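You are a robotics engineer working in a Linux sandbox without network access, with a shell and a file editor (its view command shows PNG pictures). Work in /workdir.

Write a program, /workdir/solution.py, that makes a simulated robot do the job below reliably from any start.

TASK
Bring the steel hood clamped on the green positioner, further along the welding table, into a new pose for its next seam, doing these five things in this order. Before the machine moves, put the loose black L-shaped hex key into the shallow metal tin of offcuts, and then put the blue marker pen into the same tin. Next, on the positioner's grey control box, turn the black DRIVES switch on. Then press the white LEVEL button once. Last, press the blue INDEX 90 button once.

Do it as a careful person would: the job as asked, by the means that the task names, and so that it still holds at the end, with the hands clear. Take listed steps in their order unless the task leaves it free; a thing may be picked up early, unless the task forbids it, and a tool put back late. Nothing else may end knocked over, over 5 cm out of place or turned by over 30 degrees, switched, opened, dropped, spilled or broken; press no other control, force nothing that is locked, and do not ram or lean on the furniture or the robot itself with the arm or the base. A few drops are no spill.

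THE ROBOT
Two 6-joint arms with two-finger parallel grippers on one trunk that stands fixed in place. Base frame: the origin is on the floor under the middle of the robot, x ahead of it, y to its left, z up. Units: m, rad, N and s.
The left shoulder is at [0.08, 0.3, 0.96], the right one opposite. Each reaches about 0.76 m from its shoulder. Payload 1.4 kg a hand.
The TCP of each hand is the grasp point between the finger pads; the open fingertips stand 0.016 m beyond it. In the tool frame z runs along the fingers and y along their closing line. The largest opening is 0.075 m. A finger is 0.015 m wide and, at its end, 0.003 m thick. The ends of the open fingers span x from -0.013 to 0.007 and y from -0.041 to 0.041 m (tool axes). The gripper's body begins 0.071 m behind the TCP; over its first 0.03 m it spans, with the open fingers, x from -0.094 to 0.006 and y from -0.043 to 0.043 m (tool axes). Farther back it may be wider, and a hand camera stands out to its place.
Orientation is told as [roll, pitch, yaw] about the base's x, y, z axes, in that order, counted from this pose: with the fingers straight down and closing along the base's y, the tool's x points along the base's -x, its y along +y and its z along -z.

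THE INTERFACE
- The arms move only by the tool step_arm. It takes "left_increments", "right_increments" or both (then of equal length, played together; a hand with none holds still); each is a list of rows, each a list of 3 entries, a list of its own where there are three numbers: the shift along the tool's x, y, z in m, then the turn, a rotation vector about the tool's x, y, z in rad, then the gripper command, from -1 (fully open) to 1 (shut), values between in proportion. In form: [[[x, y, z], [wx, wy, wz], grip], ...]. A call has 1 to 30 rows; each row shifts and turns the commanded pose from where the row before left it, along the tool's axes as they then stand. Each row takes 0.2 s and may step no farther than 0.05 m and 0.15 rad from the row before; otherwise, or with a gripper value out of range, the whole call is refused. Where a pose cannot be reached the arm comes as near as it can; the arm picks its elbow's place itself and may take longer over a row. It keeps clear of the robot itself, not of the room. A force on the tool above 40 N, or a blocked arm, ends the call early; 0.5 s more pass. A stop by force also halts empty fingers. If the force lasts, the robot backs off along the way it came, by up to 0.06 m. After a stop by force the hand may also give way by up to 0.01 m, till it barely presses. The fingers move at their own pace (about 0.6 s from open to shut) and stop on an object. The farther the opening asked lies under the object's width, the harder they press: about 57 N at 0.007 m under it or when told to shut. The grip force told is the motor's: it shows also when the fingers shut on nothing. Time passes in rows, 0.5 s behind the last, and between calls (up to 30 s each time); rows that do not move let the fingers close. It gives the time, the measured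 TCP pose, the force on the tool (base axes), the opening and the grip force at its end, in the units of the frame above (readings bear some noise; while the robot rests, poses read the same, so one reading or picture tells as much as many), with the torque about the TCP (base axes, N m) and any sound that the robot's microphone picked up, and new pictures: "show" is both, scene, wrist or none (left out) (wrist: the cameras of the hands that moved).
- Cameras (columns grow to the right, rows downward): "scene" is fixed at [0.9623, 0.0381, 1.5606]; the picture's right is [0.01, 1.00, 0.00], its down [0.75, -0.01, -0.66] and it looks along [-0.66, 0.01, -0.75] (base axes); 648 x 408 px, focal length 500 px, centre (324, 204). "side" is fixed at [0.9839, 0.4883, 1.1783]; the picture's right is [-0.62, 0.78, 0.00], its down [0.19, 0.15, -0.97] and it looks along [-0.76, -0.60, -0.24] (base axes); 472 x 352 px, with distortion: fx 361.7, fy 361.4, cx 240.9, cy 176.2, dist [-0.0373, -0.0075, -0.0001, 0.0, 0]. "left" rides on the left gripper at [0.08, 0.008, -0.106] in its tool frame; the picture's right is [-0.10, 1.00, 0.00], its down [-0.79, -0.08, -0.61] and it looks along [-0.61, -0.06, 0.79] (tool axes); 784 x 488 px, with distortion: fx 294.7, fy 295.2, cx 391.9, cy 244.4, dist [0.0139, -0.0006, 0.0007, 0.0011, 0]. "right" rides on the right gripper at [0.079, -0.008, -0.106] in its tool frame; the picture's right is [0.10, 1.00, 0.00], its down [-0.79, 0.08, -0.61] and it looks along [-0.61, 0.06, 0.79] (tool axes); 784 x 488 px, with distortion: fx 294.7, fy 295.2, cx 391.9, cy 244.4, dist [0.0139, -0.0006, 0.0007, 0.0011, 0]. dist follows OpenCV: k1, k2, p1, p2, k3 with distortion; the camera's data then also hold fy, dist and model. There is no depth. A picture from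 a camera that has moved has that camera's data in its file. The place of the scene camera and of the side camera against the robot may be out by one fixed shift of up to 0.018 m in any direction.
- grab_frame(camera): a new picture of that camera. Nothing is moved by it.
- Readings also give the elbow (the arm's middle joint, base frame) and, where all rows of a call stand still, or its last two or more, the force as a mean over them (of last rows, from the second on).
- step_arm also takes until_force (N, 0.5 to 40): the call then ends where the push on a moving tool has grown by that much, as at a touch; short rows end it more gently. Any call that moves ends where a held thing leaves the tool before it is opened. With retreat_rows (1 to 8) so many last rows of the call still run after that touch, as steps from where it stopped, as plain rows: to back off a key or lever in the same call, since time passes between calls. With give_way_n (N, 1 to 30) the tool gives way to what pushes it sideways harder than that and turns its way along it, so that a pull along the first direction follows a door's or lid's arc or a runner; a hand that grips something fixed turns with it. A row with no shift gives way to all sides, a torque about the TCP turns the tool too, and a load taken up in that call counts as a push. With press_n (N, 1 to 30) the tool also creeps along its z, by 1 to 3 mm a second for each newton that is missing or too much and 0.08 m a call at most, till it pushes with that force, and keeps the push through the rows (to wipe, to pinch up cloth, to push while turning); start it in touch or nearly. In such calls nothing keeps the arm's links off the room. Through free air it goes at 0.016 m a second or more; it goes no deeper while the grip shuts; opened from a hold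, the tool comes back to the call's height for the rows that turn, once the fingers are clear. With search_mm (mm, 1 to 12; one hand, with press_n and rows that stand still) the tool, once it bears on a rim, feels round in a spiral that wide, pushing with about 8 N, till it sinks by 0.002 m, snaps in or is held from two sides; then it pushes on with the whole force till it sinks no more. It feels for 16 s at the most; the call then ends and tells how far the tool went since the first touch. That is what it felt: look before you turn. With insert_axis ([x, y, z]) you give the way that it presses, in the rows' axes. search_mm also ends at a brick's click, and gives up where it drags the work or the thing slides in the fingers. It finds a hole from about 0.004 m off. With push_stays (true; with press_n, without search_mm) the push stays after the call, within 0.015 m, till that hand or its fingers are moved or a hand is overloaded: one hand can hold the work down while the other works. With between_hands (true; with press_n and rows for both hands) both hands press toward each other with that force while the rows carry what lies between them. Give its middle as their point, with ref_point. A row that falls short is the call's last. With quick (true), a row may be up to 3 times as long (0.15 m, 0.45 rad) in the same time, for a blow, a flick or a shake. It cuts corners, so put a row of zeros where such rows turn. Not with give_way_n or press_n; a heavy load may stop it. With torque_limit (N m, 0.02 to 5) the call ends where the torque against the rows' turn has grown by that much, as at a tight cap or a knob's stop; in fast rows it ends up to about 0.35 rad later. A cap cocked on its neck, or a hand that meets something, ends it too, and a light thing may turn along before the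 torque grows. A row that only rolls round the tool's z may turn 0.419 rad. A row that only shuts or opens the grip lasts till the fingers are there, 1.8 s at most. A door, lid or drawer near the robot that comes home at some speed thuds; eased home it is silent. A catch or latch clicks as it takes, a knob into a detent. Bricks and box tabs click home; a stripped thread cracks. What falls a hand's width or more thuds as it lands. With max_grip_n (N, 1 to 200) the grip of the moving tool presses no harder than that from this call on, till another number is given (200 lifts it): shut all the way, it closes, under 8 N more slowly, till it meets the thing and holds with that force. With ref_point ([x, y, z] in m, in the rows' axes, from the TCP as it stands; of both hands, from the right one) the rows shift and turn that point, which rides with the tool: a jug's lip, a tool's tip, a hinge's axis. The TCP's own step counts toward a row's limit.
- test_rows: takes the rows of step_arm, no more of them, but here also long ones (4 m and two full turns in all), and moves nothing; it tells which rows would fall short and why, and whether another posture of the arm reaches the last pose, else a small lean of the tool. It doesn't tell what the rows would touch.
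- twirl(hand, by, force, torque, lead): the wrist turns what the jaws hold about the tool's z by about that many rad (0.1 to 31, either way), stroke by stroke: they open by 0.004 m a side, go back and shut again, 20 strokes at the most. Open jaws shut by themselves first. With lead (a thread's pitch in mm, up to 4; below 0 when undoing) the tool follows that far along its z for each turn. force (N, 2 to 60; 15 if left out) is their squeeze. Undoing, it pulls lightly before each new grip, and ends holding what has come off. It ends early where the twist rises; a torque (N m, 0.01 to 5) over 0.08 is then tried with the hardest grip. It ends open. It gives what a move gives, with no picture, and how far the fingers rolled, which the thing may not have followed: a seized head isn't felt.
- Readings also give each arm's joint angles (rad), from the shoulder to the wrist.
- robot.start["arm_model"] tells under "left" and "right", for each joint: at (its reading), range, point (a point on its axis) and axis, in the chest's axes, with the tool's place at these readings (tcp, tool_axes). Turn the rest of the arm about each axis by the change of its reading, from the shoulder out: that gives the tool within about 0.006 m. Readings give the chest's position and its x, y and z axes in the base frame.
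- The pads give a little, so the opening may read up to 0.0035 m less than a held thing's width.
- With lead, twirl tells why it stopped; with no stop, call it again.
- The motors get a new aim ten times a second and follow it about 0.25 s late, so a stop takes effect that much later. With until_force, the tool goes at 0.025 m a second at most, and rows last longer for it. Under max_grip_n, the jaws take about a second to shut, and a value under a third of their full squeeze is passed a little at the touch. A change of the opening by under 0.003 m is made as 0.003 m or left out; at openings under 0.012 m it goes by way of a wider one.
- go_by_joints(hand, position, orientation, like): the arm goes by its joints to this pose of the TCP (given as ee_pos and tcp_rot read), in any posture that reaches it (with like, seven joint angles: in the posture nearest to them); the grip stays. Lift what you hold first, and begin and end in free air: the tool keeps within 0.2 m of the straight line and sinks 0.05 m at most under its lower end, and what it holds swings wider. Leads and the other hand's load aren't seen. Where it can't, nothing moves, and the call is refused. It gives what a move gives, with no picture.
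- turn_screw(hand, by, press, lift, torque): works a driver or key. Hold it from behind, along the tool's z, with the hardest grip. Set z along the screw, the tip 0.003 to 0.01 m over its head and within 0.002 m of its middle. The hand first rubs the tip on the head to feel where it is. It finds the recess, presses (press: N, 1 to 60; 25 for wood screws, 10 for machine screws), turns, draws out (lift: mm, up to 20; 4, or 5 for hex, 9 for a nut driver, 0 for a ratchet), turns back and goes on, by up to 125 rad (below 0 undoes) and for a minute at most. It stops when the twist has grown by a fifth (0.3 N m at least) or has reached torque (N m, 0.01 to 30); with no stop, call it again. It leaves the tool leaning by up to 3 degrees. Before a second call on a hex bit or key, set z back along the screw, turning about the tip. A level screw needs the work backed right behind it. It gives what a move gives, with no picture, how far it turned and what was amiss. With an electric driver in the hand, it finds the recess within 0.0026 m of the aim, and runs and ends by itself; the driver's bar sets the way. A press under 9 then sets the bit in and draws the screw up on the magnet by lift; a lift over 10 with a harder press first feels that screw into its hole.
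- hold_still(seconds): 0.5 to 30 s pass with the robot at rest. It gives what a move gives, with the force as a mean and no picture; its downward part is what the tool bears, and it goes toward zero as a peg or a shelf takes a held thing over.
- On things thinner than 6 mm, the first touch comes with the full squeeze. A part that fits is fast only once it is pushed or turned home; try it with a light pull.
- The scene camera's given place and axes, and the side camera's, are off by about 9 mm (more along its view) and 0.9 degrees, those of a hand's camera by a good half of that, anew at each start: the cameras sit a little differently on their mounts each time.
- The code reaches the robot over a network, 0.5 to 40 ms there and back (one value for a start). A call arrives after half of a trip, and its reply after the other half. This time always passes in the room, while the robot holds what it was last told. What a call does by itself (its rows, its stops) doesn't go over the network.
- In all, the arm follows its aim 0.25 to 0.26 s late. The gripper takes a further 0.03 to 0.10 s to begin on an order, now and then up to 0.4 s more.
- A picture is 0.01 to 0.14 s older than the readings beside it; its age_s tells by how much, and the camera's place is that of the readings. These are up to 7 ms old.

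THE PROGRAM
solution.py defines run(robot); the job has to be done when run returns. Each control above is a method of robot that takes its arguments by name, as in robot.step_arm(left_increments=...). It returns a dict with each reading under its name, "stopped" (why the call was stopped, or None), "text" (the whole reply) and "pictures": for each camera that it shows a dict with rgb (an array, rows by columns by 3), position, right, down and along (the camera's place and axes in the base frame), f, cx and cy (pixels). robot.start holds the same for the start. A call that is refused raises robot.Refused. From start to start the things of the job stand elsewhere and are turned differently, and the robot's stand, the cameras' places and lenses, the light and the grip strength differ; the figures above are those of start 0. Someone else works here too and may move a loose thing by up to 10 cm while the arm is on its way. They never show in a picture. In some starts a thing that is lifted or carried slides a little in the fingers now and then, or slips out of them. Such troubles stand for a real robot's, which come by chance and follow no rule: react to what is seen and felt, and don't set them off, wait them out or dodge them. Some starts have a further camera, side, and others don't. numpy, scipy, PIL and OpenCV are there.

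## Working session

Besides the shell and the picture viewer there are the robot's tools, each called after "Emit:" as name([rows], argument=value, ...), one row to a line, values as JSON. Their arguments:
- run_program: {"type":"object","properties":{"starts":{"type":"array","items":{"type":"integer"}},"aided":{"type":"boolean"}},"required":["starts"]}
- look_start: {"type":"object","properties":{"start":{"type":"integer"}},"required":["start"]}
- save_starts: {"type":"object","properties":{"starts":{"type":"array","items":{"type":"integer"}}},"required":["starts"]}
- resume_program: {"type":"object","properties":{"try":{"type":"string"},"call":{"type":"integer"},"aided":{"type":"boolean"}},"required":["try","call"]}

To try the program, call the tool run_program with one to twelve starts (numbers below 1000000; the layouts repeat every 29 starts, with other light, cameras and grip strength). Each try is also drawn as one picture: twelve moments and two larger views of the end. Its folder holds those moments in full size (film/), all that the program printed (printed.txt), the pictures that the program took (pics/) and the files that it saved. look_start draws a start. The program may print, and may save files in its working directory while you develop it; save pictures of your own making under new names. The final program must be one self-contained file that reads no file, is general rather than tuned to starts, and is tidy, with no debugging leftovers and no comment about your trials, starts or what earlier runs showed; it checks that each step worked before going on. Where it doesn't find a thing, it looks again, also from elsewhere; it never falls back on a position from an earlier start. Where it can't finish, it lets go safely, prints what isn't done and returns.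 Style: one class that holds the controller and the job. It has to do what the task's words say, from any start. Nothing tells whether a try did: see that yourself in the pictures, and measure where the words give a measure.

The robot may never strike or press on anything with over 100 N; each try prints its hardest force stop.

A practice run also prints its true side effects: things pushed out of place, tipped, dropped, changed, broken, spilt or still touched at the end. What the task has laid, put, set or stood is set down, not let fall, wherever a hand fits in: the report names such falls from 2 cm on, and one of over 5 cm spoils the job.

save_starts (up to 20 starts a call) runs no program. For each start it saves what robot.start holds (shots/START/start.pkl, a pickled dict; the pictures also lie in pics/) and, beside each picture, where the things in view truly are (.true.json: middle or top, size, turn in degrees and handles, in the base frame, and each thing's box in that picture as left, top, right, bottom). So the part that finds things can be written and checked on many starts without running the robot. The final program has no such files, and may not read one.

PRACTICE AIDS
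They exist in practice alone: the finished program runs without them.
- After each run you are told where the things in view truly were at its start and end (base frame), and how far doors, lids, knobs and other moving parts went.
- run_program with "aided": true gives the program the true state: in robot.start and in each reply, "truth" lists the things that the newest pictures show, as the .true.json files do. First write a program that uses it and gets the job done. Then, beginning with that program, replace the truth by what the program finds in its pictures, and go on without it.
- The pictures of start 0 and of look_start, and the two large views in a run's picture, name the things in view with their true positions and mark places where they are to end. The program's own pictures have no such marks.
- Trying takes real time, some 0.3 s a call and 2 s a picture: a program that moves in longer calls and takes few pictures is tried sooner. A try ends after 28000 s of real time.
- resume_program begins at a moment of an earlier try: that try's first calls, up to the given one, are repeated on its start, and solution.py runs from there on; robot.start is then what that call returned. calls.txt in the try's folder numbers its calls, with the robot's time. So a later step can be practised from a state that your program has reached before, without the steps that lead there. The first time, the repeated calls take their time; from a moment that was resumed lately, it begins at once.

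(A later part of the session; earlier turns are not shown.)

```bash
cd /workdir; cat dev/src/a_geometry.py dev/src/b_vision.py
```

```text
"""Puts the hex key and the marker into the offcut tin, then switches on, levels and indexes the positioner.

The arms are soft, and their readings are off by millimetres and degrees. One Kalman filter therefore holds the
joint offsets, the camera mounts and the places of the things. It is updated by fitting each thing's outline to the
edges in a picture. Moves are planned in that corrected frame and closed on the readings.
"""
from itertools import chain, product
from types import SimpleNamespace as Record

import cv2
import numpy as np
from numpy.linalg import inv, norm
from scipy.spatial.transform import Rotation

X, Y, Z = np.eye(3)
SIDES = ('left', 'right')

# ---------------------------------------------------------------------------------------------------- frames


def unit(vector):
    return vector / (norm(vector, axis=-1, keepdims=True) + 1e-12)


def turn(vector):
    """Rotation matrix of a rotation vector."""
    return cv2.Rodrigues(np.asarray(vector, float))[0]


def turn_vector(rotation):
    return Rotation.from_matrix(rotation).as_rotvec()


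def frame(position=(0, 0, 0), rotation=np.eye(3)):
    pose = np.eye(4)
    pose[:3, :3], pose[:3, 3] = rotation, position
    return pose


def nudged(pose, change):
    """The pose shifted by change[:3] and turned about its own origin by change[3:], in its parent's axes."""
    return frame(pose[:3, 3] + change[:3], turn(change[3:]) @ pose[:3, :3])


def angle_between(poses, pose):
    return norm(turn_vector(poses[..., :3, :3] @ pose[:3, :3].T), axis=-1)


def raised(poses, height):
    poses = poses.copy()
    poses[..., 2, 3] += height
    return poses


def carried(poses, points):
    """Points given in a frame (or in each of several), in that frame's parent."""
    return points @ np.swapaxes(poses[..., :3, :3], -1, -2) + poses[..., None, :3, 3]


# ---------------------------------------------------------------------------------------------------- the arms

HINGES = np.array([Z, Y, Y, Y, Z, X])
TOOL_ON_FLANGE = np.array([-Z, Y, X]).T
FINGERS_DOWN = np.diag([-1.0, 1.0, -1.0])
FRICTION_LAG = np.array([0.003, 0.012, 0.005, 0.002, 0.003, 0.005])
STIFFNESS = np.array([80, 80, 80, 40, 10, 10])
WIDEST = 0.075
TIP = 0.016


def make_arm(side, start):
    """Link lengths and joint ranges from the robot's own arm model."""
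    model, joints = start['arm_model'][side], [0, 1, 3, 4, 5, 6]
    points = np.array(model['point'])[joints] + start['chest position']
    axes = unit(np.array(model['axis'])[joints])
    tool = frame(np.add(model['tcp'], start['chest position']), np.array(model['tool_axes']).T)
    wrist = points[5] + axes[5] * ((points[4] - points[5]) @ axes[5])
    base = np.r_[points[0, :2], points[1, 2]]
    links = norm(np.diff([base, *points[1:4], wrist], axis=0), axis=1)
    arm = Record(side=side, base=base, links=np.r_[links, 0, 0], wrist=(wrist - tool[:3, 3]) @ tool[:3, :3],
                 opening=WIDEST, load=None, has_seen=False, offsets=np.zeros(6), rising=np.ones(6, int),
                 lead=np.array([-FRICTION_LAG, FRICTION_LAG]))
    angles = joints_for(arm, tool)
    signs = np.sign((axes * np.array([Z, Y, Y, Y, X, -Z])).sum(1))
    travel = np.array(model['range'])[joints] - np.array(model['at'])[joints, None]
    arm.limits = np.sort(angles[:, None] + signs[:, None] * travel)
    return arm


def tool_pose(arm, joints):
    position, rotation = arm.base, np.eye(3)
    for hinge, angle, link in zip(HINGES, joints, arm.links):
        rotation = rotation @ turn(hinge * angle)
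        position = position + link * rotation[:, 0]
    rotation = rotation @ TOOL_ON_FLANGE
    return frame(position - rotation @ arm.wrist, rotation)


def joints_for(arm, poses):
    """Joint angles for one tool pose or many; beyond reach the elbow comes out straight."""
    offset, upper, fore, last = arm.links[:4]
    tool_x, tool_y, tool_z = (poses[..., :3, axis] for axis in range(3))
    wrist = poses[..., :3, 3] + poses[..., :3, :3] @ arm.wrist - arm.base
    azimuth = np.arctan2(wrist[..., 1], wrist[..., 0])
    cos, sin = np.cos(azimuth), np.sin(azimuth)
    dip = np.arctan2(-tool_z[..., 2], tool_z[..., 0] * cos + tool_z[..., 1] * sin)
    swing = np.arcsin(np.clip(tool_z[..., 1] * cos - tool_z[..., 0] * sin, -1, 1))
    up = np.stack([np.sin(dip) * cos, np.sin(dip) * sin, np.cos(dip)], -1)
    roll = np.arctan2((tool_y * up).sum(-1), -(tool_x * up).sum(-1))
    out = norm(wrist[..., :2], axis=-1) - offset - last * np.cos(dip)
    rise = wrist[..., 2] + last * np.sin(dip)
    elbow = np.arccos(np.clip((out ** 2 + rise ** 2 - upper ** 2 - fore ** 2) / (2 * upper * fore), -1, 1))
    shoulder = -np.arctan2(rise, out) - np.arctan2(fore * np.sin(elbow), upper + fore * np.cos(elbow))
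    return np.stack([azimuth, shoulder, elbow, dip - shoulder - elbow, swing, roll], -1)


def wind_up(arm, joints, tip, force):
    """How far the soft joints must be commanded on for a point of the tool to push with a force."""
    places = np.array([(tool_pose(arm, joints + step) @ [*tip, 1])[:3] for step in 1e-5 * np.eye(7, 6, -1)])
    return (places[1:] - places[0]) @ force / 1e-5 / STIFFNESS


def joint_room(arm, poses):
    """Radians to spare before the nearest joint limit, counting a nearly straight elbow as one."""
    joints = joints_for(arm, poses) - arm.offsets
    room = np.minimum(joints - arm.limits[:, 0], arm.limits[:, 1] - joints).min(-1)
    return np.minimum(room, joints[..., 2] - 0.3)


def attitude(azimuth, tilt, roll):
    """Fingers tilted from straight down toward an azimuth, and rolled about themselves."""
    return turn(azimuth * Z) @ turn(-tilt * Y) @ turn(roll * Z) @ FINGERS_DOWN


def hand_parts(opening):
    """Points over the two fingers, the gripper's body and the camera, in the tool frame."""
    depths = np.array([0, 0.005, 0.01, 0.016, 0.023, 0.03, 0.038, 0.046, 0.055, 0.065, 0.075])
    thickness = np.interp(depths, [0, 0.02, 0.04, 0.055], [0.003, 0.007, 0.016, 0.028])
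    flare = np.interp(depths, [0, 0.01, 0.035, 0.06], [-0.006, -0.015, -0.034, -0.058])
    finger = np.array([[x, opening / 2 + y, TIP - depth] for depth, thick, back in zip(depths, thickness, flare)
                       for x, y in [(0.006, 0), (0.006, thick), (back / 2, 0.8 * thick), (back, 0.003), (back, 0)]])
    body = np.array(list(product(np.linspace(-0.094, 0.008, 6), np.linspace(-0.045, 0.045, 6), (-0.068, -0.1))))
    camera = np.array(list(product((0.06, 0.08, 0.1), (-0.028, 0, 0.028), (-0.088, -0.13))))
    return finger, finger * [1, -1, 1], body, camera


# ---------------------------------------------------------------------------------------------------- outlines
# An outline is a table of edge samples as seen from an eye point: position, tangent, colour channel, part number.
# The channel rises toward tangent x line of sight, which is to the left of the tangent when seen from above.

GREY, BLUE = 0, 1
TABLE = 0.80
KEY_AXIS = np.array([[-0.0475, -0.0155, 0], [0.036, -0.0155, 0], [0.0424, -0.0129, 0], [0.045, -0.0065, 0],
                     [0.045, 0.018, 0]])
KEY_RADIUS = 0.0027
MARKER_HALF, MARKER_RADIUS = 0.0675, 0.0087
TIN_HALF = np.array([0.0687, 0.0487])
LEVEL_BUTTON, INDEX_BUTTON = np.array([-0.08, 0.009, 0.013]), np.array([-0.08, -0.084, 0.013])


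def stroke(points, channel, part):
    middles = (points[1:] + points[:-1]) / 2
    return np.c_[middles, unit(np.diff(points, axis=0)), np.tile([channel, part], (len(middles), 1))]


def rod(eye, start, end, radius, channel, parts, count):
    """Both flanks of a round rod: a bright one, or a dark one if the radius is negative."""
    axis = np.linspace(start, end, count + 1)
    across = radius * unit(np.cross(axis[-1] - axis[0], axis[0] - eye))
    return np.r_[stroke(axis - across, channel, parts[0]), stroke((axis + across)[::-1], channel, parts[1])]


def band(eye, centre, outward, radius, channel, part, is_end=False):
    """Where a bright (or dark) stretch of a rod stops: its near arc, or the far arc of an end that faces the eye."""
    across = unit(np.cross(outward, centre - eye))
    near = np.cross(outward, across) * (-1 if is_end and outward @ (eye - centre) > 0 else 1)
    angles = np.linspace(-0.8, 0.8, 7)[:, None] * np.sign(radius)
    return stroke(centre + abs(radius) * (np.cos(angles) * near + np.sin(angles) * across), channel, part)


def circle(centre, radius, count):
    angles = np.linspace(0, 2 * np.pi, count + 1)[:, None]
    return centre + radius * (np.cos(angles) * X + np.sin(angles) * Y)


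def dark_oblong(x0, x1, y0, y1, parts, count):
    corners = np.array([[x0, y0, 0], [x0, y1, 0], [x1, y1, 0], [x1, y0, 0], [x0, y0, 0]])
    return np.vstack([stroke(np.linspace(a, b, count + 3)[1:-1], GREY, part)
                      for a, b, part in zip(corners, corners[1:], parts)])


def key_outline(eye):
    ends = [band(eye, KEY_AXIS[0], -X, -0.002, GREY, 4, True), band(eye, KEY_AXIS[4], Y, -0.002, GREY, 5, True)]
    pieces = [rod(eye, a, b, -KEY_RADIUS, GREY, (part, part + 1), count)
              for a, b, part, count in zip(KEY_AXIS, KEY_AXIS[1:], (0, 2, 2, 2), (22, 2, 2, 12))]
    return np.vstack(pieces + ends)


def marker_outline(eye):
    return np.vstack([rod(eye, 0.024 * X, 0.063 * X, MARKER_RADIUS, BLUE, (0, 1), 16),
                      rod(eye, -0.054 * X, 0.016 * X, 0.0084, GREY, (0, 1), 12),
                      rod(eye, -0.066 * X, -0.059 * X, 0.0079, BLUE, (2, 2), 3),
                      band(eye, -MARKER_HALF * X, -X, 0.0075, BLUE, 2, True),
                      band(eye, -0.0575 * X, X, 0.0083, BLUE, 3),
                      band(eye, -0.0575 * X, -X, 0.0083, GREY, 3),
                      band(eye, 0.019 * X, X, 0.0084, GREY, 4),
                      band(eye, 0.0215 * X, -X, MARKER_RADIUS, BLUE, 4),
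                      band(eye, MARKER_HALF * X, X, 0.0075, BLUE, 5, True)])


def tin_outline(eye):
    corners = np.array([[1, 1], [-1, 1], [-1, -1], [1, -1], [1, 1]]) * TIN_HALF @ np.eye(2, 3)
    return np.vstack([rod(eye, a + 0.008 * unit(b - a), b - 0.008 * unit(b - a), 0.00095, GREY, (side, side), 16)
                      for side, (a, b) in enumerate(zip(corners, corners[1:]))])


def dome(eye, y):
    """The outline of a button: a flat ellipsoid whose near side is cut off by its collar."""
    centre, radii = np.array([LEVEL_BUTTON[0], y, 0.0102]), np.array([0.0109, 0.0109, 0.004])
    sight = unit((eye - centre) / radii)
    across = unit(np.cross(Z, sight) + 1e-6 * X)
    points = centre + radii * (circle(0, 1, 20) @ [across, np.cross(sight, across), sight])
    sunk = points[:, 2] < 0.008
    points[sunk] = centre * [1, 1, 0] + radii * unit((points[sunk] - centre) * [1, 1, 0]) + 0.008 * Z
    return points


def panel_outline(eye):
    """The control box's plate, display, stop ring and blue and yellow buttons, about the foot of the switch."""
    return np.vstack([dark_oblong(-0.1256, 0.0529, -0.2424, 0.0355, (0, 1, 2, 3), 40),
                      dark_oblong(-0.0139, 0.0255, -0.1508, -0.0513, (4, 4, 4, 4), 8),
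                      stroke(circle(np.array([0.0071, -0.2009, 0.0007]), 0.0321, 30)[::-1], BLUE, 5),
                      stroke(dome(eye, INDEX_BUTTON[1]), BLUE, 6), stroke(dome(eye, -0.221)[::-1], BLUE, 7)])


def fingers_outline(eye):
    """The edges of the wide open fingers in the tool frame."""
    outer = np.c_[np.full(5, 0.0065), [0.0033, 0.0052, 0.0067, 0.0114, 0.0178], [0.012, 0.002, -0.008, -0.021, -0.036]]
    inner = np.c_[[-0.0318, -0.0221, -0.0153, -0.0069], np.zeros(4), [-0.021, -0.006, 0.004, 0.013]]
    tip = np.c_[np.full(2, 0.0055), [0, 0.0012], np.full(2, 0.0167)]
    strokes = []
    for finger, sign in enumerate((1, -1)):
        for part, line in enumerate((inner, tip, outer)):
            for a, b in zip(line, line[1:]):
                points = (np.linspace(a, b, 6) + WIDEST / 2 * Y) * [1, sign, 1]
                strokes.append(stroke(points[::sign], GREY, 3 * finger + part))
    return np.vstack(strokes)


def attitudes(yaws, rolls=(0,)):
    return [turn(yaw * Z) @ turn(roll * X) for yaw, roll in product(np.radians(yaws), np.radians(rolls))]


# level: height of the outline's origin; middle: from there to the point to look at; pitch: grid of the coarse search;
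# seen: share of the outline that must be in view to find the thing afresh; match: how well that must then match.
THINGS = {
    'panel': Record(outline=panel_outline, level=0.862, middle=-0.02 * X - 0.08 * Y, pitch=0.004, seen=0.3, match=0.6,
                    attitudes=attitudes(range(-12, 13, 3)), hidden_by=()),
    'tin': Record(outline=tin_outline, level=0.8445, middle=0, pitch=0.002, seen=0.7, match=0.7,
                  attitudes=attitudes(range(0, 180, 3)), hidden_by=('panel',)),
    'key': Record(outline=key_outline, level=0.8025, middle=0, pitch=0.002, seen=0.7, match=0.62,
                  attitudes=attitudes(range(0, 360, 6), (0, 180)), hidden_by=('panel', 'tin')),
    'marker': Record(outline=marker_outline, level=0.809, middle=0, pitch=0.003, seen=0.7, match=0.55,
                     attitudes=attitudes(range(0, 360, 6)), hidden_by=('panel', 'tin')),
    'fingers': Record(outline=fingers_outline),
}

# ---------------------------------------------------------------------------------------------------- pictures


def make_view(camera, picture):
    rgb = cv2.GaussianBlur(picture['rgb'].astype(np.float32), (0, 0), 0.7)
    rgb *= np.median(rgb.mean(2, keepdims=True) / (rgb + 1), axis=(0, 1))
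    grey = rgb.mean(2)
    rotation = Rotation.from_matrix(np.array([picture['right'], picture['down'], picture['along']]).T).as_matrix()
    return Record(camera=camera, rgb=rgb, given=frame(picture['position'], rotation), arm=None,
                  channels=np.dstack([grey, rgb[..., 2] - rgb[..., 0]]), brightness=cv2.blur(grey, (11, 11)) + 15,
                  focal=np.array([picture['f'], picture.get('fy', picture['f'])]),
                  centre=np.array([picture['cx'], picture['cy']]), distortion=picture.get('dist', np.zeros(5)),
                  clear=np.pad(np.ones(np.subtract(grey.shape, 6), np.float32), 3))


def pixels(view, points):
    """Picture coordinates of points in the camera's frame; those far off its axis land outside the picture."""
    k1, k2, p1, p2, _ = view.distortion
    x, y = np.clip(points[..., :2] / np.maximum(points[..., 2:], 1e-3), -1.6, 1.6).reshape(-1, 2).T
    square = x * x + y * y
    scale = 1 + k1 * square + k2 * square ** 2 + 2 * (p1 * y + p2 * x)
    bent = np.stack([x * scale + p2 * square, y * scale + p1 * square], -1)
    return (bent * view.focal + view.centre).reshape(points.shape[:-1] + (2,))


def sample(image, places):
    places = np.ascontiguousarray(places, np.float32)
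    return cv2.remap(image, places.reshape(len(places), -1, 2), None, cv2.INTER_LINEAR).reshape(
        places.shape[:-1] + image.shape[2:])


def without(view, *bodies):
    """The view with convex bodies (each as points in the camera's frame) masked out."""
    clear = view.clear.copy()
    for points in bodies:
        if (points[:, 2] > 0.01).any():
            hull = cv2.convexHull(pixels(view, points[points[:, 2] > 0.01]).round().astype(np.int32))
            cv2.polylines(cv2.fillConvexPoly(clear, hull, 0), [hull], True, 0, 4)
    return Record(**{**vars(view), 'clear': clear})


def block(x0, x1, y0, y1, z0, z1):
    return np.array(list(product(np.linspace(x0, x1, 5), np.linspace(y0, y1, 5), (z0, z1))))


def trace_edges(view, relative, edges, reach, masked):
    """Looks across each edge sample, up to reach pixels either way, for the step that it stands for."""
    points = carried(relative, edges[:, :3])
    expected = pixels(view, points)
    along = unit(pixels(view, points + 1e-4 * edges[:, 3:6] @ relative[:3, :3].T) - expected)
    normals = along[:, ::-1] * [1, -1]
    offsets = np.arange(-reach - 1, reach + 1.1, 0.5)
    rows = np.arange(len(edges))
    profiles = sample(view.channels, expected[:, None] + offsets[:, None] * normals[:, None])
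    profiles = profiles[rows, :, edges[:, 6].astype(int)] / (sample(view.brightness, expected)[:, None] + 1)
    rise, offsets = profiles[:, 2:] - profiles[:, :-2], offsets[1:-1]
    crest = rise[:, 1:-1] >= np.maximum(rise[:, :-2], rise[:, 2:])
    best = (crest * rise[:, 1:-1] * np.exp(-0.5 * (offsets[1:-1] / reach) ** 2)).argmax(1) + 1
    before, peak, after = (rise[rows, best + step] for step in (-1, 0, 1))
    shift = offsets[best] + np.clip(0.25 * (before - after) / np.minimum(before - 2 * peak + after, -1e-6), -0.5, 0.5)
    hits = expected + shift[:, None] * normals
    seen = (sample(view.clear, expected) > 0.99) | (not masked)
    found = seen & (peak > 0.045) & crest[rows, best - 1] & ((sample(view.clear, hits) > 0.99) | (not masked))
    close = abs(shift) < 0.8 + 0.0006 * view.focal[0] / points[:, 2]
    return Record(hits=hits, normals=normals, seen=seen, found=found, good=found * close * np.minimum(peak / 0.15, 1))


def propose(view, camera_pose, thing, area, level, count):
    """Likely poses of a thing lying at a level within an area (x0, x1, y0, y1), by matching edge directions."""
    edges = thing.outline(10 * Z)
    half = int(norm(edges[:, :2], axis=1).max() / thing.pitch) + 2
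    corner = np.array([area[0], area[2]])
    size = np.array([area[1] - area[0], area[3] - area[2]]) // thing.pitch + 2 * half + 1
    grid = corner + (np.mgrid[:2 * size[0], :2 * size[1]].transpose(1, 2, 0) / 2 - 0.25 - half) * thing.pitch
    places = pixels(view, carried(inv(camera_pose), np.dstack([grid, np.full(grid.shape[:2], level)])))
    channels, clear, brightness = (cv2.resize(sample(image, places), None, fx=0.5, fy=0.5, interpolation=cv2.INTER_AREA)
                                   for image in (view.channels, view.clear, view.brightness))
    slopes = np.stack(np.gradient(cv2.GaussianBlur(channels, (0, 0), 0.6), axis=(0, 1)), -1)
    slopes /= norm(slopes, axis=-1, keepdims=True) + 0.04 * brightness[..., None, None] + 1e-3
    used = int(edges[:, 6].max()) + 1
    field = slopes[:, :, :used].reshape(*clear.shape, -1) * (cv2.erode(clear, np.ones((3, 3))) > 0.99)[..., None]
    best = which = None
    for number, rotation in enumerate(thing.attitudes):
        edges = thing.outline(10 * Z @ rotation)
        cells = (edges[:, :3] @ rotation.T)[:, :2] / thing.pitch + half
        rising = np.cross(edges[:, 3:6] @ rotation.T, -Z)[:, :2]
        kernel = np.zeros((2 * half + 1, 2 * half + 1, used, 2), np.float32)
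        for step in product((0, 1), (0, 1)):
            cell = cells.astype(int) + step
            np.add.at(kernel, (*cell.T, edges[:, 6].astype(int)), rising * (1 - abs(cells - cell)).prod(1)[:, None])
        score = cv2.matchTemplate(field, kernel.reshape(*kernel.shape[:2], -1), cv2.TM_CCORR) / len(edges)
        best, which = (score, np.zeros(score.shape, int)) if best is None else (np.maximum(best, score), which)
        which[score >= best] = number
    peaks = np.argwhere((best >= cv2.dilate(best, np.ones((11, 11)))) & (best > 0.08))
    peaks = peaks[np.argsort(-best[tuple(peaks.T)])[:count]]
    return [frame([*(corner + peak * thing.pitch), level], thing.attitudes[which[tuple(peak)]]) for peak in peaks]


# ---------------------------------------------------------------------------------------------------- the belief
# The state holds six joint offsets and a camera mount error for each arm, a pose error for each fixed camera and a
# pose change for each thing. A thing's pose is relative to the base, or to the tool while a hand holds it.

SIZES = {'left': 12, 'right': 12, 'scene': 6, 'side': 6, **dict.fromkeys(THINGS, 6)}
SLOTS = {name: np.arange(end - size, end) for (name, size), end in zip(SIZES.items(), np.cumsum(list(SIZES.values())))}
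ARM_DOUBT = [0.03] * 6 + [0.005] * 3 + [0.008] * 3
FIXED_CAMERA_DOUBT = [0.012] * 3 + [0.015] * 3
POSTURE_DOUBT, PLACE_DOUBT = 0.0025, [0.002, 0.002, 0, 0, 0, 0.01]
LYING_DOUBT = [0.03, 0.03, 0.0005, 0.003, 0.003, 0.15]
TUMBLED_DOUBT = [0.02, 0.02, 0.008, 0.15, 0.15, 0.15]
HELD_DOUBT = [0.012, 0.003, 0.005, 0.25, 0.2, 0.1]
MOUNTS = {'left': (0.0795, 0.0078, -0.106), 'right': (0.0795, -0.0078, -0.106)}
WIDE_SEARCH, NEAR_SEARCH = (22, 16, 11, 8, 5, 3, 2, 2), (5, 4, 3, 2, 2)


def first_belief():
    doubts = ARM_DOUBT * 2 + FIXED_CAMERA_DOUBT * 2 + LYING_DOUBT * len(THINGS)
    return Record(mean=np.zeros(len(doubts)), spread=np.diag(np.square(doubts)), poses={}, held=set())


def supposing(belief, name, pose, doubt, held=False):
    """A copy of the belief in which a thing is put at a pose, and all that was known of it is forgotten."""
    slot, mean, spread = SLOTS[name], belief.mean.copy(), belief.spread.copy()
    mean[slot] = spread[slot] = spread[:, slot] = 0
    spread[slot, slot] = np.square(doubt)
    return Record(mean=mean, spread=spread, poses={**belief.poses, name: pose},
                  held=belief.held | {name} if held else belief.held - {name})


def loosened(belief, slot, doubt):
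    spread = belief.spread.copy()
    spread[slot, slot] += np.square(doubt)
    return Record(**{**vars(belief), 'spread': spread})


def thing_pose(belief, name, state=None):
    return nudged(belief.poses[name], (belief.mean if state is None else state)[SLOTS[name]])


def camera_pose(view, state, in_tool=False):
    errors = state[SLOTS[view.camera]]
    mount = nudged(view.given, errors[-6:])
    return mount if in_tool or view.arm is None else tool_pose(view.arm, view.joints + errors[:6]) @ mount


def fit_outline(belief, view, name, reaches, seed=(0, 0, 0)):
    """Iterated Kalman update from a thing's edges, first sought with the thing shifted by a seed.

    Gives the new belief and how well the outline matched.
    """
    used = np.r_[SLOTS[view.camera], SLOTS[name]]
    prior = belief.spread[np.ix_(used, used)]
    stiffness, change, masked = inv(prior), np.r_[np.zeros(len(used) - 6), seed, 0, 0, 0], name != 'fingers'

    def relative(change):
        state = belief.mean.copy()
        state[used] += change
        return inv(camera_pose(view, state, name in belief.held)) @ thing_pose(belief, name, state)

    for reach in reaches:
        edges = THINGS[name].outline(inv(relative(change))[:3, 3])
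        trace = trace_edges(view, relative(change), edges, reach, masked)
        if trace.found.sum() < 12:
            return belief, Record(seen=trace.seen.mean(), match=0, strain=0)
        poses = np.array([relative(change + step) for step in 1e-5 * np.eye(len(used) + 1, len(used), -1)])
        misses = ((pixels(view, carried(poses, edges[:, :3])) - trace.hits) * trace.normals).sum(-1)[:, trace.found]
        miss, slope, step = misses[0], (misses[1:] - misses[0]).T / 1e-5, np.zeros(len(used))
        for _ in range(4):
            weights = 1 / (1 + ((miss + slope @ step) / (0.15 + reach / 4)) ** 2) / max(1.2, reach / 3) ** 2
            information = stiffness + slope.T @ (weights[:, None] * slope)
            step = -np.linalg.solve(information, slope.T @ (weights * miss) + stiffness @ change)
        change = change + step
    trace = trace_edges(view, relative(change), edges, 3, masked)
    good, parts = trace.good, edges[:, 7].astype(int)
    counts = np.bincount(parts, trace.seen)
    shares = np.sort(np.bincount(parts, good)[counts >= 4] / counts[counts >= 4])
    match = (good.sum() / max(counts.sum(), 1) + shares[:len(shares) // 3 + 1].mean()) / 2 if len(shares) else 0
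    gain = belief.spread[:, used] @ stiffness
    spread = belief.spread - gain @ (prior - inv(information)) @ gain.T
    fitted = Record(mean=belief.mean + gain @ change, spread=(spread + spread.T) / 2, poses=belief.poses,
                    held=belief.held)
    return fitted, Record(seen=trace.seen.mean(), match=match, strain=np.sqrt(change @ stiffness @ change))


def hand_view(belief, arm, picture):
    """A hand camera's picture, with the hand itself masked out."""
    view = make_view(arm.side, picture)
    view.arm, view.joints = arm, arm.joints
    view.given = frame(MOUNTS[arm.side], (inv(tool_pose(arm, arm.joints)) @ view.given)[:3, :3])
    to_camera = inv(camera_pose(view, belief.mean, in_tool=True))
    left, right, body, _ = hand_parts(arm.width)
    return without(view, *(carried(to_camera, part) for part in (left[:30], left[25:], right[:30], right[25:], body)))
```

```bash
cd /workdir; cat dev/src/c_plan.py; cat dev/src/x_debug.py
```

```text
# ---------------------------------------------------------------------------------------------------- planning

# Middle x and y, half sizes and top of the box, its row of buttons, the switch and the stop button (panel frame).
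PANEL_BLOCKS = {'box': (-0.036, -0.1035, 0.095, 0.145, 0.001), 'buttons': (-0.08, -0.106, 0.013, 0.128, 0.013),
                'switch': (0, 0, 0.017, 0.017, 0.027), 'stop': (0.009, -0.203, 0.025, 0.025, 0.042)}
BODIES = {'panel': block(-0.13, 0.057, -0.247, 0.04, 0, 0),
          'tin': block(-0.07, 0.07, -0.05, 0.05, -0.044, 0),
          'key': np.array([point + KEY_RADIUS * side for a, b in zip(KEY_AXIS, KEY_AXIS[1:])
                           for point in np.linspace(a, b, 4) for side in (X, -X, Y, -Y, Z, -Z)]),
          'marker': np.array([point + x * X for x in np.linspace(-MARKER_HALF, MARKER_HALF, 9)
                              for point in circle(0, MARKER_RADIUS, 8)[1:, ::-1]])}

# sites: point, direction and cost of each place to grip; leans: sideways tilts of the hand (degrees) and their cost;
# slants: degrees to the tin's long side at which the thing fits in; release: height of its underside when let go.
LOOSE = {
    'key': Record(sites=[([0.005, -0.0155, 0], X, 0), ([-0.022, -0.0155, 0], X, 0.3), ([0.045, 0.007, 0], Y, 0.4)],
                  radius=KEY_RADIUS, opening=0.028, widths=(0.0012, 0.008), leans=(0, -8, 8), lean_cost=8,
                  slants=(0, -15, 15, -30, 30), shifts=(0, -0.01, 0.01), release=0.815),
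    'marker': Record(sites=[([0, 0, 0], X, 0), ([-0.025, 0, 0], X, 0.4)],
                     radius=MARKER_RADIUS, opening=0.04, widths=(0.012, 0.022), leans=(0, -10, 10, -20, 20),
                     lean_cost=1.5, slants=(-31, 31), shifts=(0,), release=0.818),
}

# The edge of the shut fingers pushes the switch's tail round along this way (panel frame).
PUSHING_EDGE = np.array([0.0065, 0, TIP])
SWITCH_WAY = 0.001 * np.c_[[-1.5, -3, -5, -7, -9, -11, -12, -11.5, -10, -8.5, -6],
                           [-8, -6.5, -6.2, -5.8, -5.3, -4, -1, 3, 5.5, 7.5, 10], np.full(11, 14)]


def outside(beyond):
    """Distance to a block from how far a point lies beyond each of its faces; negative inside."""
    return norm(np.maximum(beyond, 0), axis=-1) + np.minimum(beyond.max(-1), 0)


def clearance(belief, points, ignore=()):
    """The least distance from each set of points to the control box, the tin's walls and the lying marker."""
    gaps = [np.ones(points.shape[:-1])]
    local = {name: carried(inv(thing_pose(belief, name)), points) for name in ('panel', 'tin', 'marker')
             if name in belief.poses and name not in belief.held and name not in ignore}
    if 'panel' in local:
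        flat, height = local['panel'][..., :2], local['panel'][..., 2:]
        gaps += [outside(np.concatenate([abs(flat - size[:2]) - size[2:4], height - size[4]], -1))
                 for name, size in PANEL_BLOCKS.items() if name not in ignore]
    if 'tin' in local:
        wall = abs(outside(abs(local['tin'][..., :2]) - TIN_HALF)) - 0.0015
        gaps.append(outside(np.stack([wall, local['tin'][..., 2]], -1)))
    if 'marker' in local:
        gaps.append(outside(abs(local['marker']) - [MARKER_HALF, MARKER_RADIUS, MARKER_RADIUS]))
    return np.min(gaps, 0).min(-1)


def rated(belief, arm, poses, opening, hover, ignore=()):
    """A cost for each tool pose, from the joints' room there and higher up and from the hand's clearance."""
    room = np.minimum(joint_room(arm, poses), joint_room(arm, raised(poses, hover)))
    costs, usable = np.full(len(poses), np.inf), room > 0.05
    left, right, body, camera = hand_parts(opening)
    points = carried(poses[usable], np.r_[left, right, body, camera])
    gap = np.minimum(clearance(belief, points, ignore), points[:, 2 * len(left):, 2].min(1) - TABLE - 0.01)
    cramp = 3 * np.maximum(0.3 - room[usable], 0) + 70 * np.maximum(0.02 - gap, 0)
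    costs[usable] = np.where(gap > 0.003, cramp, np.inf)
    return costs


def over_tin(belief, points, margin=0):
    return (abs(carried(inv(thing_pose(belief, 'tin')), points)[:, :2]) < TIN_HALF + margin).all()


def lies_in_tin(belief, name):
    body = carried(thing_pose(belief, name), BODIES[name])
    return over_tin(belief, body, 0.013) and body[:, 2].mean() < THINGS['tin'].level - 0.009


def heading(vector):
    return np.arctan2(vector[1], vector[0])


def straddling(yaw, pitch, lean):
    """Fingers that close across a direction, pitched along it and leaning to one side."""
    return turn(yaw * Z) @ turn(-pitch * Y) @ turn(lean * X) @ FINGERS_DOWN


def tip_corners(opening):
    return np.array(list(product((-0.006, 0.0065), (-0.003 - opening / 2, 0.003 + opening / 2), [TIP])))


def grasp_pose(belief, name, grasp):
    """The tool pose at which the fingers hold a thing, their lowest corner level with its underside."""
    (site, axis, _), flip, pitch, lean = grasp
    pose, radius = thing_pose(belief, name), LOOSE[name].radius
    rotation = straddling(heading(pose[:3, :3] @ axis) + flip, pitch, lean)
    along = -0.004 * np.clip(rotation[2, 0] / 0.3, -1, 1)
    depth = (radius + (tip_corners(2 * radius) @ rotation[2]).min() - along * rotation[2, 0]) / rotation[2, 2]
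    return frame((pose @ [*site, 1])[:3] - rotation @ [along, 0, depth], rotation)


def placings(belief, arm, name, in_hand):
    """Tool poses that lay a held thing into the tin, and their costs."""
    loose, tin, body = LOOSE[name], thing_pose(belief, 'tin'), carried(in_hand, BODIES[name])
    middle = in_hand[:3, 3]
    stances = [straddling(0, *angles) for angles in np.radians(list(product(range(-45, 46, 5), range(-30, 31, 10))))]
    poses, costs, spans = [], [], np.array([np.ptp(body @ stance[2]) for stance in stances])
    for stance, slope in zip(stances, spans - spans.min()):
        if slope > 0.02:
            continue
        for slant, flip, shift in product(np.radians(loose.slants), (0, np.pi), loose.shifts):
            rotation = turn((heading(tin[:3, 0]) + slant + flip - heading(stance @ in_hand[:3, 0])) * Z) @ stance
            position = tin[:3, 3] + shift * tin[:3, 0] - rotation @ middle
            position[2] = loose.release - (np.r_[body, tip_corners(0.02)] @ rotation[2]).min()
            poses.append(frame(position, rotation))
            costs.append(50 * slope + abs(stance[2, 1]) + 0.4 * abs(slant) + 10 * abs(shift))
    poses = np.array(poses)
    return poses, costs + rated(belief, arm, poses, 2 * loose.radius + 0.012, 0.07, [name])


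def best_grasp(belief, arms, name, scatter):
    """The arm and the grasp that suit both the pick and the way into the tin."""
    loose, options = LOOSE[name], []
    grasps = list(product(loose.sites, (0, np.pi), np.radians(range(-40, 41, 5)), np.radians(loose.leans)))
    poses = np.array([grasp_pose(belief, name, grasp) for grasp in grasps])
    awkward = np.array([site[2] + pitch ** 2 + loose.lean_cost * abs(lean) for site, _, pitch, lean in grasps])
    for arm in arms:
        costs = awkward + rated(belief, arm, poses, loose.opening, 0.07, [name]) + scatter(len(poses))
        options += [(cost, arm, grasp, pose) for cost, grasp, pose in zip(costs, grasps, poses) if cost < np.inf]
    least, best = np.inf, None
    for cost, arm, grasp, pose in sorted(options, key=lambda option: option[0])[:80]:
        if cost < least - 0.2:
            cost += placings(belief, arm, name, inv(pose) @ thing_pose(belief, name))[1].min()
            least, best = min((least, best), (cost, (arm, grasp)), key=lambda pair: pair[0])
    if best is None:
        raise RuntimeError(f'no hand can take the {name} to the tin')
    return best


def on_panel(belief, point, rotation, tip):
    """The tool pose that brings a point of the fingers to a point of the panel."""
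    return frame((thing_pose(belief, 'panel') @ [*point, 1])[:3] - rotation @ tip, rotation)


def best_stance(belief, arms, point, stances, costs, ignore):
    """The arm and the attitude of the shut fingers (azimuth, tilt, roll) that suit a point of the panel best."""
    poses = np.array([on_panel(belief, point, attitude(*stance), TIP * Z) for stance in stances])
    costs = np.array([costs + rated(belief, arm, poses, 0, 0.03, ignore) for arm in arms])
    if costs.min() == np.inf:
        raise RuntimeError('no hand reaches that control')
    which, stance = np.unravel_index(costs.argmin(), costs.shape)
    return arms[which], poses[stance, :3, :3]




import pickle, time
np.set_printoptions(precision=4, suppress=True, linewidth=200)
TN = {'panel': 'drives switch', 'tin': 'offcut tin', 'key': 'hex key', 'marker': 'marker pen'}
def pr(*a):
    with open('trace.txt', 'a') as f: print(*a, file=f)
def truth_of(job, name):
    return next((t for t in getattr(job, 'truth', None) or [] if t['name'] == name), None)
def extra(reply):
    return [l[:150] for l in reply['text'].split('\n') if l and not l.startswith(('left', 'right', 't:', 'chest'))]
LOOKS = [0]
def _picture(self, camera):
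    g = self.robot.grab_frame(camera=camera); self.truth = g.get('truth'); LOOKS[0] += 1
    p = g['pictures'][camera]
    with open('look%03d.pkl' % LOOKS[0], 'wb') as f:
        pickle.dump(dict(camera=camera, belief=self.belief, arm=self.arms.get(camera), picture=p, truth=self.truth), f)
    return p
Job.picture = _picture
def wrap(name, after=None, before=None):
    old = getattr(Job, name)
    def new(self, *a, **k):
        if before: before(self, *a, **k)
        r = old(self, *a, **k)
        if after: after(self, r, *a, **k)
        return r
    setattr(Job, name, new)
_adopt = Job.adopt
_fit = fit_outline
def fit_outline(belief, view, name, *a, **k):
    b, f = _fit(belief, view, name, *a, **k); f.name = name; return b, f
def adopt(self, fits, *least):
    seen = []; t0 = time.process_time()
    def spy():
        for b, f in fits:
            seen.append((b, f)); yield b, f
    ok = _adopt(self, spy(), *least)
    if seen and (ok or least[0] != 0.75):
        name = seen[0][1].name
        f = next((f for b, f in seen if b is self.belief), None) or max((f for b, f in seen), key=lambda f: f.match)
        P = self.where(name) if name in self.belief.poses else frame(); t = truth_of(self, TN.get(name))
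        pr('   %s L%d %s%s n%d seen %.2f match %.2f strain %.1f' % ('ok' if ok else 'NO', LOOKS[0], name, '(held)' * (name in self.belief.held), len(seen), f.seen, f.match, f.strain),
           (P[:3, 3] * 1e3).round(1), np.degrees(Rotation.from_matrix(P[:3, :3]).as_euler('xyz')).round(), t and (t['centre'], t.get('yaw')), '%.1fs' % (time.process_time() - t0))
    return ok
Job.adopt = adopt
def said(self, r, reply):
    if extra(reply): pr('   t %.1f' % reply['t'], extra(reply))
wrap('read', said)
for n in ('find', 'put_away', 'switch_on', 'press', 'place', 'put_back', 'release'):
    wrap(n, before=lambda self, *a, n=n, **k: pr('%.1f' % self.reply['t'], n, [getattr(x, 'side', x) for x in a if isinstance(x, str) or hasattr(x, 'side')]))
wrap('pick', before=lambda self, arm, name, g: pr('%.1f pick' % self.reply['t'], arm.side, name, g[0][0], np.degrees(g[1:]).round()))
wrap('grip', lambda self, r, arm, o: pr('   grip %.3f -> %.4f' % (o, arm.width)))
wrap('touch_down', lambda self, r, arm, g: pr('   touch', ((self.tool(arm) - g)[:3, 3] * 1e3).round(1), self.reply[arm.side + '_wrist_force']))
CALLS = [0]
wrap('play', lambda *a: CALLS.__setitem__(0, CALLS[0] + 1))
wrap('move', lambda self, r, arm, g, tol: pr('   move x%d' % CALLS[0], ((self.tool(arm) - g)[:3, 3] * 1e3).round(1), 'elbow %.2f' % arm.joints[2]), lambda *a: CALLS.__setitem__(0, 0))
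wrap('display', lambda self, r, arm: pr('   display', None if r is None else round(float(np.ptp(r))), [(truth_of(self, n) or {}).get('now') for n in ('drives switch',)]))
_ptp = np.ptp
def ptp(a, *r, **k):
    if getattr(a, 'shape', 0) == (35, 95): pr('   ptp %.0f' % _ptp(a))
    return _ptp(a, *r, **k)
np.ptp = ptp
_alike = alike
def alike(a, b, least):
    pr('   alike %.3f > %.2f' % (np.corrcoef(a.ravel(), b.ravel())[0, 1], least)); return _alike(a, b, least)
_print = print
def print(*a, **k):
    _print(*a, **k)
    if not k: pr('>>>', *a)
```

```bash
cd /workdir; sed -n 1,250p dev/src/d_job.py
```

```text
# ---------------------------------------------------------------------------------------------------- the job

TRANSIT_FLOOR = 0.848
WORK_AREA, PANEL_AREA = (0.2, 0.72, -0.42, 0.45), (0.5, 0.86, -0.26, 0.3)
SEEDS = [np.zeros(3), *circle(0, 0.006, 5)[1:], *circle(0, 0.013, 9)[1:]]
DISPLAY = np.mgrid[-0.011:0.0231:0.001, -0.148:-0.0539:0.001, :1].reshape(3, 35, 95).transpose(1, 2, 0)


def around(point, span):
    return point[0] - span, point[0] + span, point[1] - span, point[1] + span


def alike(first, second, least):
    return np.corrcoef(first.ravel(), second.ravel())[0, 1] > least


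class Job:
    """The controller of both arms, and the five steps. A setback is raised as RuntimeError."""

    def __init__(self, robot):
        self.robot = robot
        self.arms = {side: make_arm(side, robot.start) for side in SIDES}
        self.belief = first_belief()
        self.clicks = self.setbacks = 0
        self.lifted = set()
        self.chance = np.random.default_rng(0)
        self.read(robot.start)
        for arm in self.arms.values():
            arm.command = tool_pose(arm, arm.joints)

    # ------------------------------------------------------------------------------------------------ moving

    def read(self, reply):
        self.reply = reply
        self.clicks += any(line.startswith('heard') and 'click' in line for line in reply['text'].splitlines())
        for side, arm in self.arms.items():
            rotation = Rotation.from_euler('xyz', reply[f'{side}_tcp_rot']).as_matrix() @ FINGERS_DOWN
            arm.joints = joints_for(arm, frame(reply[f'{side}_ee_pos'], rotation))
            arm.width = reply[f'{side}_width']

    def believe(self, belief):
        self.belief = belief
        for side, arm in self.arms.items():
            arm.offsets = belief.mean[SLOTS[side][:6]]

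    def scatter(self, count):
        """Random extra costs after a setback, so that the next attempt differs from the last."""
        return 0.4 * min(self.setbacks, 3) * self.chance.random(count)

    def where(self, name):
        return thing_pose(self.belief, name)

    @staticmethod
    def tool(arm):
        return tool_pose(arm, arm.joints + arm.offsets)

    def play(self, arm, commands):
        """Sends commanded poses as rows."""
        rows, grip = [], float(np.clip(1 - 2 * arm.opening / WIDEST, -1, 1))
        for command in commands:
            step = inv(arm.command) @ command
            shift, twist = step[:3, 3], turn_vector(step[:3, :3])
            count = int(max(norm(shift) / 0.048, norm(twist) / 0.145)) + 1
            rows += [[(shift @ turn(twist * done / count) / count).tolist(), (twist / count).tolist(), grip]
                     for done in range(count)]
            arm.command = command
        for first in range(0, len(rows), 30):
            self.read(self.robot.step_arm(**{f'{arm.side}_increments': rows[first:first + 30]}))
            if self.reply['stopped'] or 'out of reach' in self.reply['text']:
                arm.command = tool_pose(arm, arm.joints)
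                raise RuntimeError(f"the {arm.side} arm stopped early ({self.reply['stopped'] or 'out of reach'})")

    def follow(self, arm, path, in_air=True):
        """Runs through corrected joint angles, each joint led by the lag that friction gives it in that direction."""
        goals, commands = np.array(path) - arm.offsets, []
        for before, goal in zip([arm.joints, *goals], goals):
            arm.rising = np.where(abs(goal - before) > 0.001, goal > before, arm.rising)
            commands.append(tool_pose(arm, goal + arm.lead[arm.rising, range(6)]))
        self.play(arm, commands)
        if in_air:
            arm.lead[arm.rising, range(6)] += np.clip(goals[-1] - arm.joints, -0.02, 0.02) * [.8, .8, .6, .6, .7, .7]
            arm.lead = np.clip(arm.lead, -0.06, 0.06)

    def line(self, arm, goal, pace=0.012):
        """Joint angles along the straight way from the tool to a goal, at most a pace apart."""
        start = self.tool(arm)
        change = np.r_[goal[:3, 3] - start[:3, 3], turn_vector(goal[:3, :3] @ start[:3, :3].T)]
        count = int(max(norm(change[:3]), 0.2 * norm(change[3:])) / pace) + 1
        return joints_for(arm, np.array([nudged(start, change * (done + 1) / count) for done in range(count)]))

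    def move(self, arm, goal, tolerance):
        """Goes straight to a pose, then corrects until the fingertips are there within a tolerance."""
        for _ in range(8):
            self.follow(arm, self.line(arm, goal, 0.008))
            tool = self.tool(arm)
            miss = norm(((goal - tool) @ [0, 0, TIP, 1])[:3] * [1, 1, 0.6])
            if miss < tolerance and angle_between(goal, tool) < 12 * tolerance:
                return
            if miss > 0.02:
                raise RuntimeError(f'the {arm.side} arm is held up')

    def rise(self, arm, height):
        self.follow(arm, self.line(arm, raised(self.tool(arm), height)), in_air=False)

    def grip(self, arm, opening):
        if arm.opening != opening:
            arm.opening = opening
            self.play(arm, [arm.command] * 2)

    def bulk(self, arm):
        """Points over the hand and what it holds, in the tool frame."""
        load = [carried(self.where(arm.load), BODIES[arm.load])] if arm.load else []
        return np.vstack([*hand_parts(max(arm.width, arm.opening)), *load])

    def travel(self, arm, goal, margin=0.025):
        """Goes to a pose by the joints, lifted at the shoulder as far as it takes to pass over everything."""
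        start, end, bulk = arm.joints + arm.offsets, joints_for(arm, goal), self.bulk(arm)
        for lift in np.arange(0, 0.5, 0.03):
            corners, path = [start, start - lift * np.eye(6)[1], end - lift * np.eye(6)[1], end], [start]
            for a, b in zip(corners, corners[1:]):
                count = int(np.ceil(norm((b - a) * [0.6, 0.6, 0.4, 0.3, 0.3, 0.25]) / 0.03))
                path += list(np.linspace(a, b, count + 1)[1:])
            points = carried(np.array([tool_pose(arm, joints) for joints in path]), bulk)
            gaps = np.minimum(clearance(self.belief, points), points[..., 2].min(1) - TRANSIT_FLOOR)
            ramp = 0.015 * np.arange(len(gaps))
            if (gaps > np.minimum(margin, np.minimum(gaps[0] + ramp, gaps[-1] + ramp[::-1])) - 0.003).all():
                return self.follow(arm, path[1:] or path)
        raise RuntimeError(f'the {arm.side} arm finds no clear way')

    def park(self, but=None):
        """Takes the hands out of the way, to either side."""
        for arm in self.arms.values():
            azimuth = 0.6 * np.sign(arm.base[1])
            goal = frame(arm.base + turn(azimuth * Z) @ [0.25, 0, 0.02], attitude(azimuth, 0.1, 0))
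            if arm is not but and not arm.load and norm(goal[:3, 3] - self.tool(arm)[:3, 3]) > 0.05:
                self.travel(arm, goal, margin=0.05)

    def approach(self, arm, name, plan, heights):
        """Comes down over a goal in stages, looking at the thing from each and planning anew. Gives the goal."""
        goal = plan()
        for height in heights:
            if height == heights[0]:
                self.travel(arm, raised(goal, height))
            else:
                self.move(arm, raised(goal, height), 0.003)
            if not self.track(self.look(arm), name):
                raise RuntimeError(f'the {name} is not where it was')
            before, goal = goal, plan()
            if norm(goal[:3, 3] - before[:3, 3]) > 0.025 or angle_between(goal, before) > 0.3:
                raise RuntimeError(f'the {name} lies otherwise than planned for')
        return goal

    # ------------------------------------------------------------------------------------------------ seeing

    def picture(self, camera):
        return self.robot.grab_frame(camera=camera)['pictures'][camera]

    def hiding(self, view, names):
        """The view with the named things masked out where they are believed to be."""
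        for name in names:
            if name in self.belief.poses:
                relative = inv(camera_pose(view, self.belief.mean, name in self.belief.held)) @ self.where(name)
                view = without(view, carried(relative, BODIES[name]))
        return view

    def adopt(self, fits, least_match, least_seen):
        """Believes the first of some fits that is beyond doubt, or else the best that is good enough."""
        best = None
        for belief, fit in fits:
            worth = fit.match * min(fit.seen / least_seen, 1) ** 2
            if worth > least_match and fit.strain < 5:
                least_match, best = worth, belief
                if worth > 0.8:
                    break
        if best:
            self.believe(best)
        return bool(best)

    def fits_nearby(self, view, name, seeds=SEEDS):
        """Fits of a thing that start at and round the place where it is believed to be."""
        if name in self.belief.poses:
            in_tin = name in self.lifted and over_tin(self.belief, self.where(name)[None, :3, 3])
            view = self.hiding(view, () if in_tin or name in self.belief.held else THINGS[name].hidden_by)
            belief = loosened(self.belief, SLOTS[name], PLACE_DOUBT)
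            for seed in seeds:
                yield fit_outline(belief, view, name, WIDE_SEARCH[2:], seed)

    def fits_within(self, view, name, area):
        """Fits of a thing at the likeliest places in an area, on the table and, once it was lifted, in the tin."""
        thing, camera = THINGS[name], camera_pose(view, self.belief.mean)
        searches = [(self.hiding(view, thing.hidden_by), area, 0, LYING_DOUBT)]
        if name in self.lifted:
            searches += [(view, around(self.where('tin')[:3, 3], 0.07), height, TUMBLED_DOUBT)
                         for height in (0.012, 0.028, 0.045)]
        for masked, region, height, doubt in searches:
            for error in (0, -0.008, 0.008, -0.016, 0.016) if view.arm and not view.arm.has_seen else (0,):
                for pose in propose(masked, camera, thing, region, thing.level + height + error, 2 if height else 5):
                    belief = supposing(self.belief, name, raised(pose, -error), doubt)
                    yield fit_outline(belief, masked, name, WIDE_SEARCH[2:] if view.arm else NEAR_SEARCH)

    def track(self, view, name, point=None):
        """Finds a thing in a hand's picture: where it is believed to be, or else round there or round a point."""
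        thing, before = THINGS[name], self.belief
        if not self.adopt(self.fits_nearby(view, name), thing.match - 0.1, 0.6 * thing.seen):
            area = around(self.where(name)[:3, 3] if point is None else point, 0.14)
            if not self.adopt(self.fits_within(view, name, area), thing.match, thing.seen):
                return False
            if name in before.poses:
                # If the arm's own errors explain the shift, the thing has stayed put and the arm is corrected.
                afresh, shift = self.belief, (self.where(name) - thing_pose(before, name))[:3, 3]
                self.believe(before)
                if not self.adopt(self.fits_nearby(view, name, [shift]), thing.match, thing.seen):
                    self.believe(afresh)
        view.arm.has_seen = True
        return True

    def look(self, arm):
        """A picture from a hand at rest, in which the lie of the hand's load is measured and the load masked out."""
        self.belief = loosened(self.belief, SLOTS[arm.side][:6], POSTURE_DOUBT)
        view = hand_view(self.belief, arm, self.picture(arm.side))
        if arm.load:
            self.check_load(arm)
            self.believe(supposing(self.belief, arm.load, self.where(arm.load), HELD_DOUBT, held=True))
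            self.adopt(self.fits_nearby(view, arm.load), 0.5, 0.12)
            view = self.hiding(view, [arm.load])
        return view

    def look_at(self, arm, point):
        """Takes a picture of a point from the viewpoint that is most nearly overhead."""
        self.park(but=arm)
        sight = unit(np.array([-0.28, 0, 1]))
        options = list(product(np.radians(range(-5, 70, 5)), np.radians(range(-100, 101, 25)), (0.28, 0.35)))
        rotations = [attitude(heading(point - arm.base), tilt, roll) for tilt, roll, _ in options]
        poses = np.array([frame(point - rotation @ (MOUNTS[arm.side] + distance * sight), rotation)
                          for rotation, (_, _, distance) in zip(rotations, options)])
        short = np.maximum(0.94 - carried(poses, self.bulk(arm))[..., 2].min(1), 0)
        poses[:, 2, 3] += short
        costs = (rated(self.belief, arm, poses, arm.opening, 0) + np.arccos(-poses[:, 2, :3] @ sight) + 5 * short
                 + 0.1 * norm(joints_for(arm, poses) - arm.joints, axis=1) + 3 * np.array(options)[:, 2]
                 + self.scatter(len(poses)) / 2)
        if costs.min() == np.inf:
            raise RuntimeError(f'the {arm.side} arm has no viewpoint')
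        self.travel(arm, poses[costs.argmin()], margin=0.04)
        return self.look(arm)

    def places_to_look(self, name):
        """Where a thing was last, where the fixed cameras suggest, then all over, from behind the box outward."""
        area = PANEL_AREA if name == 'panel' else WORK_AREA
        if name in self.belief.poses:
            yield self.where(name)[:3, 3]
```

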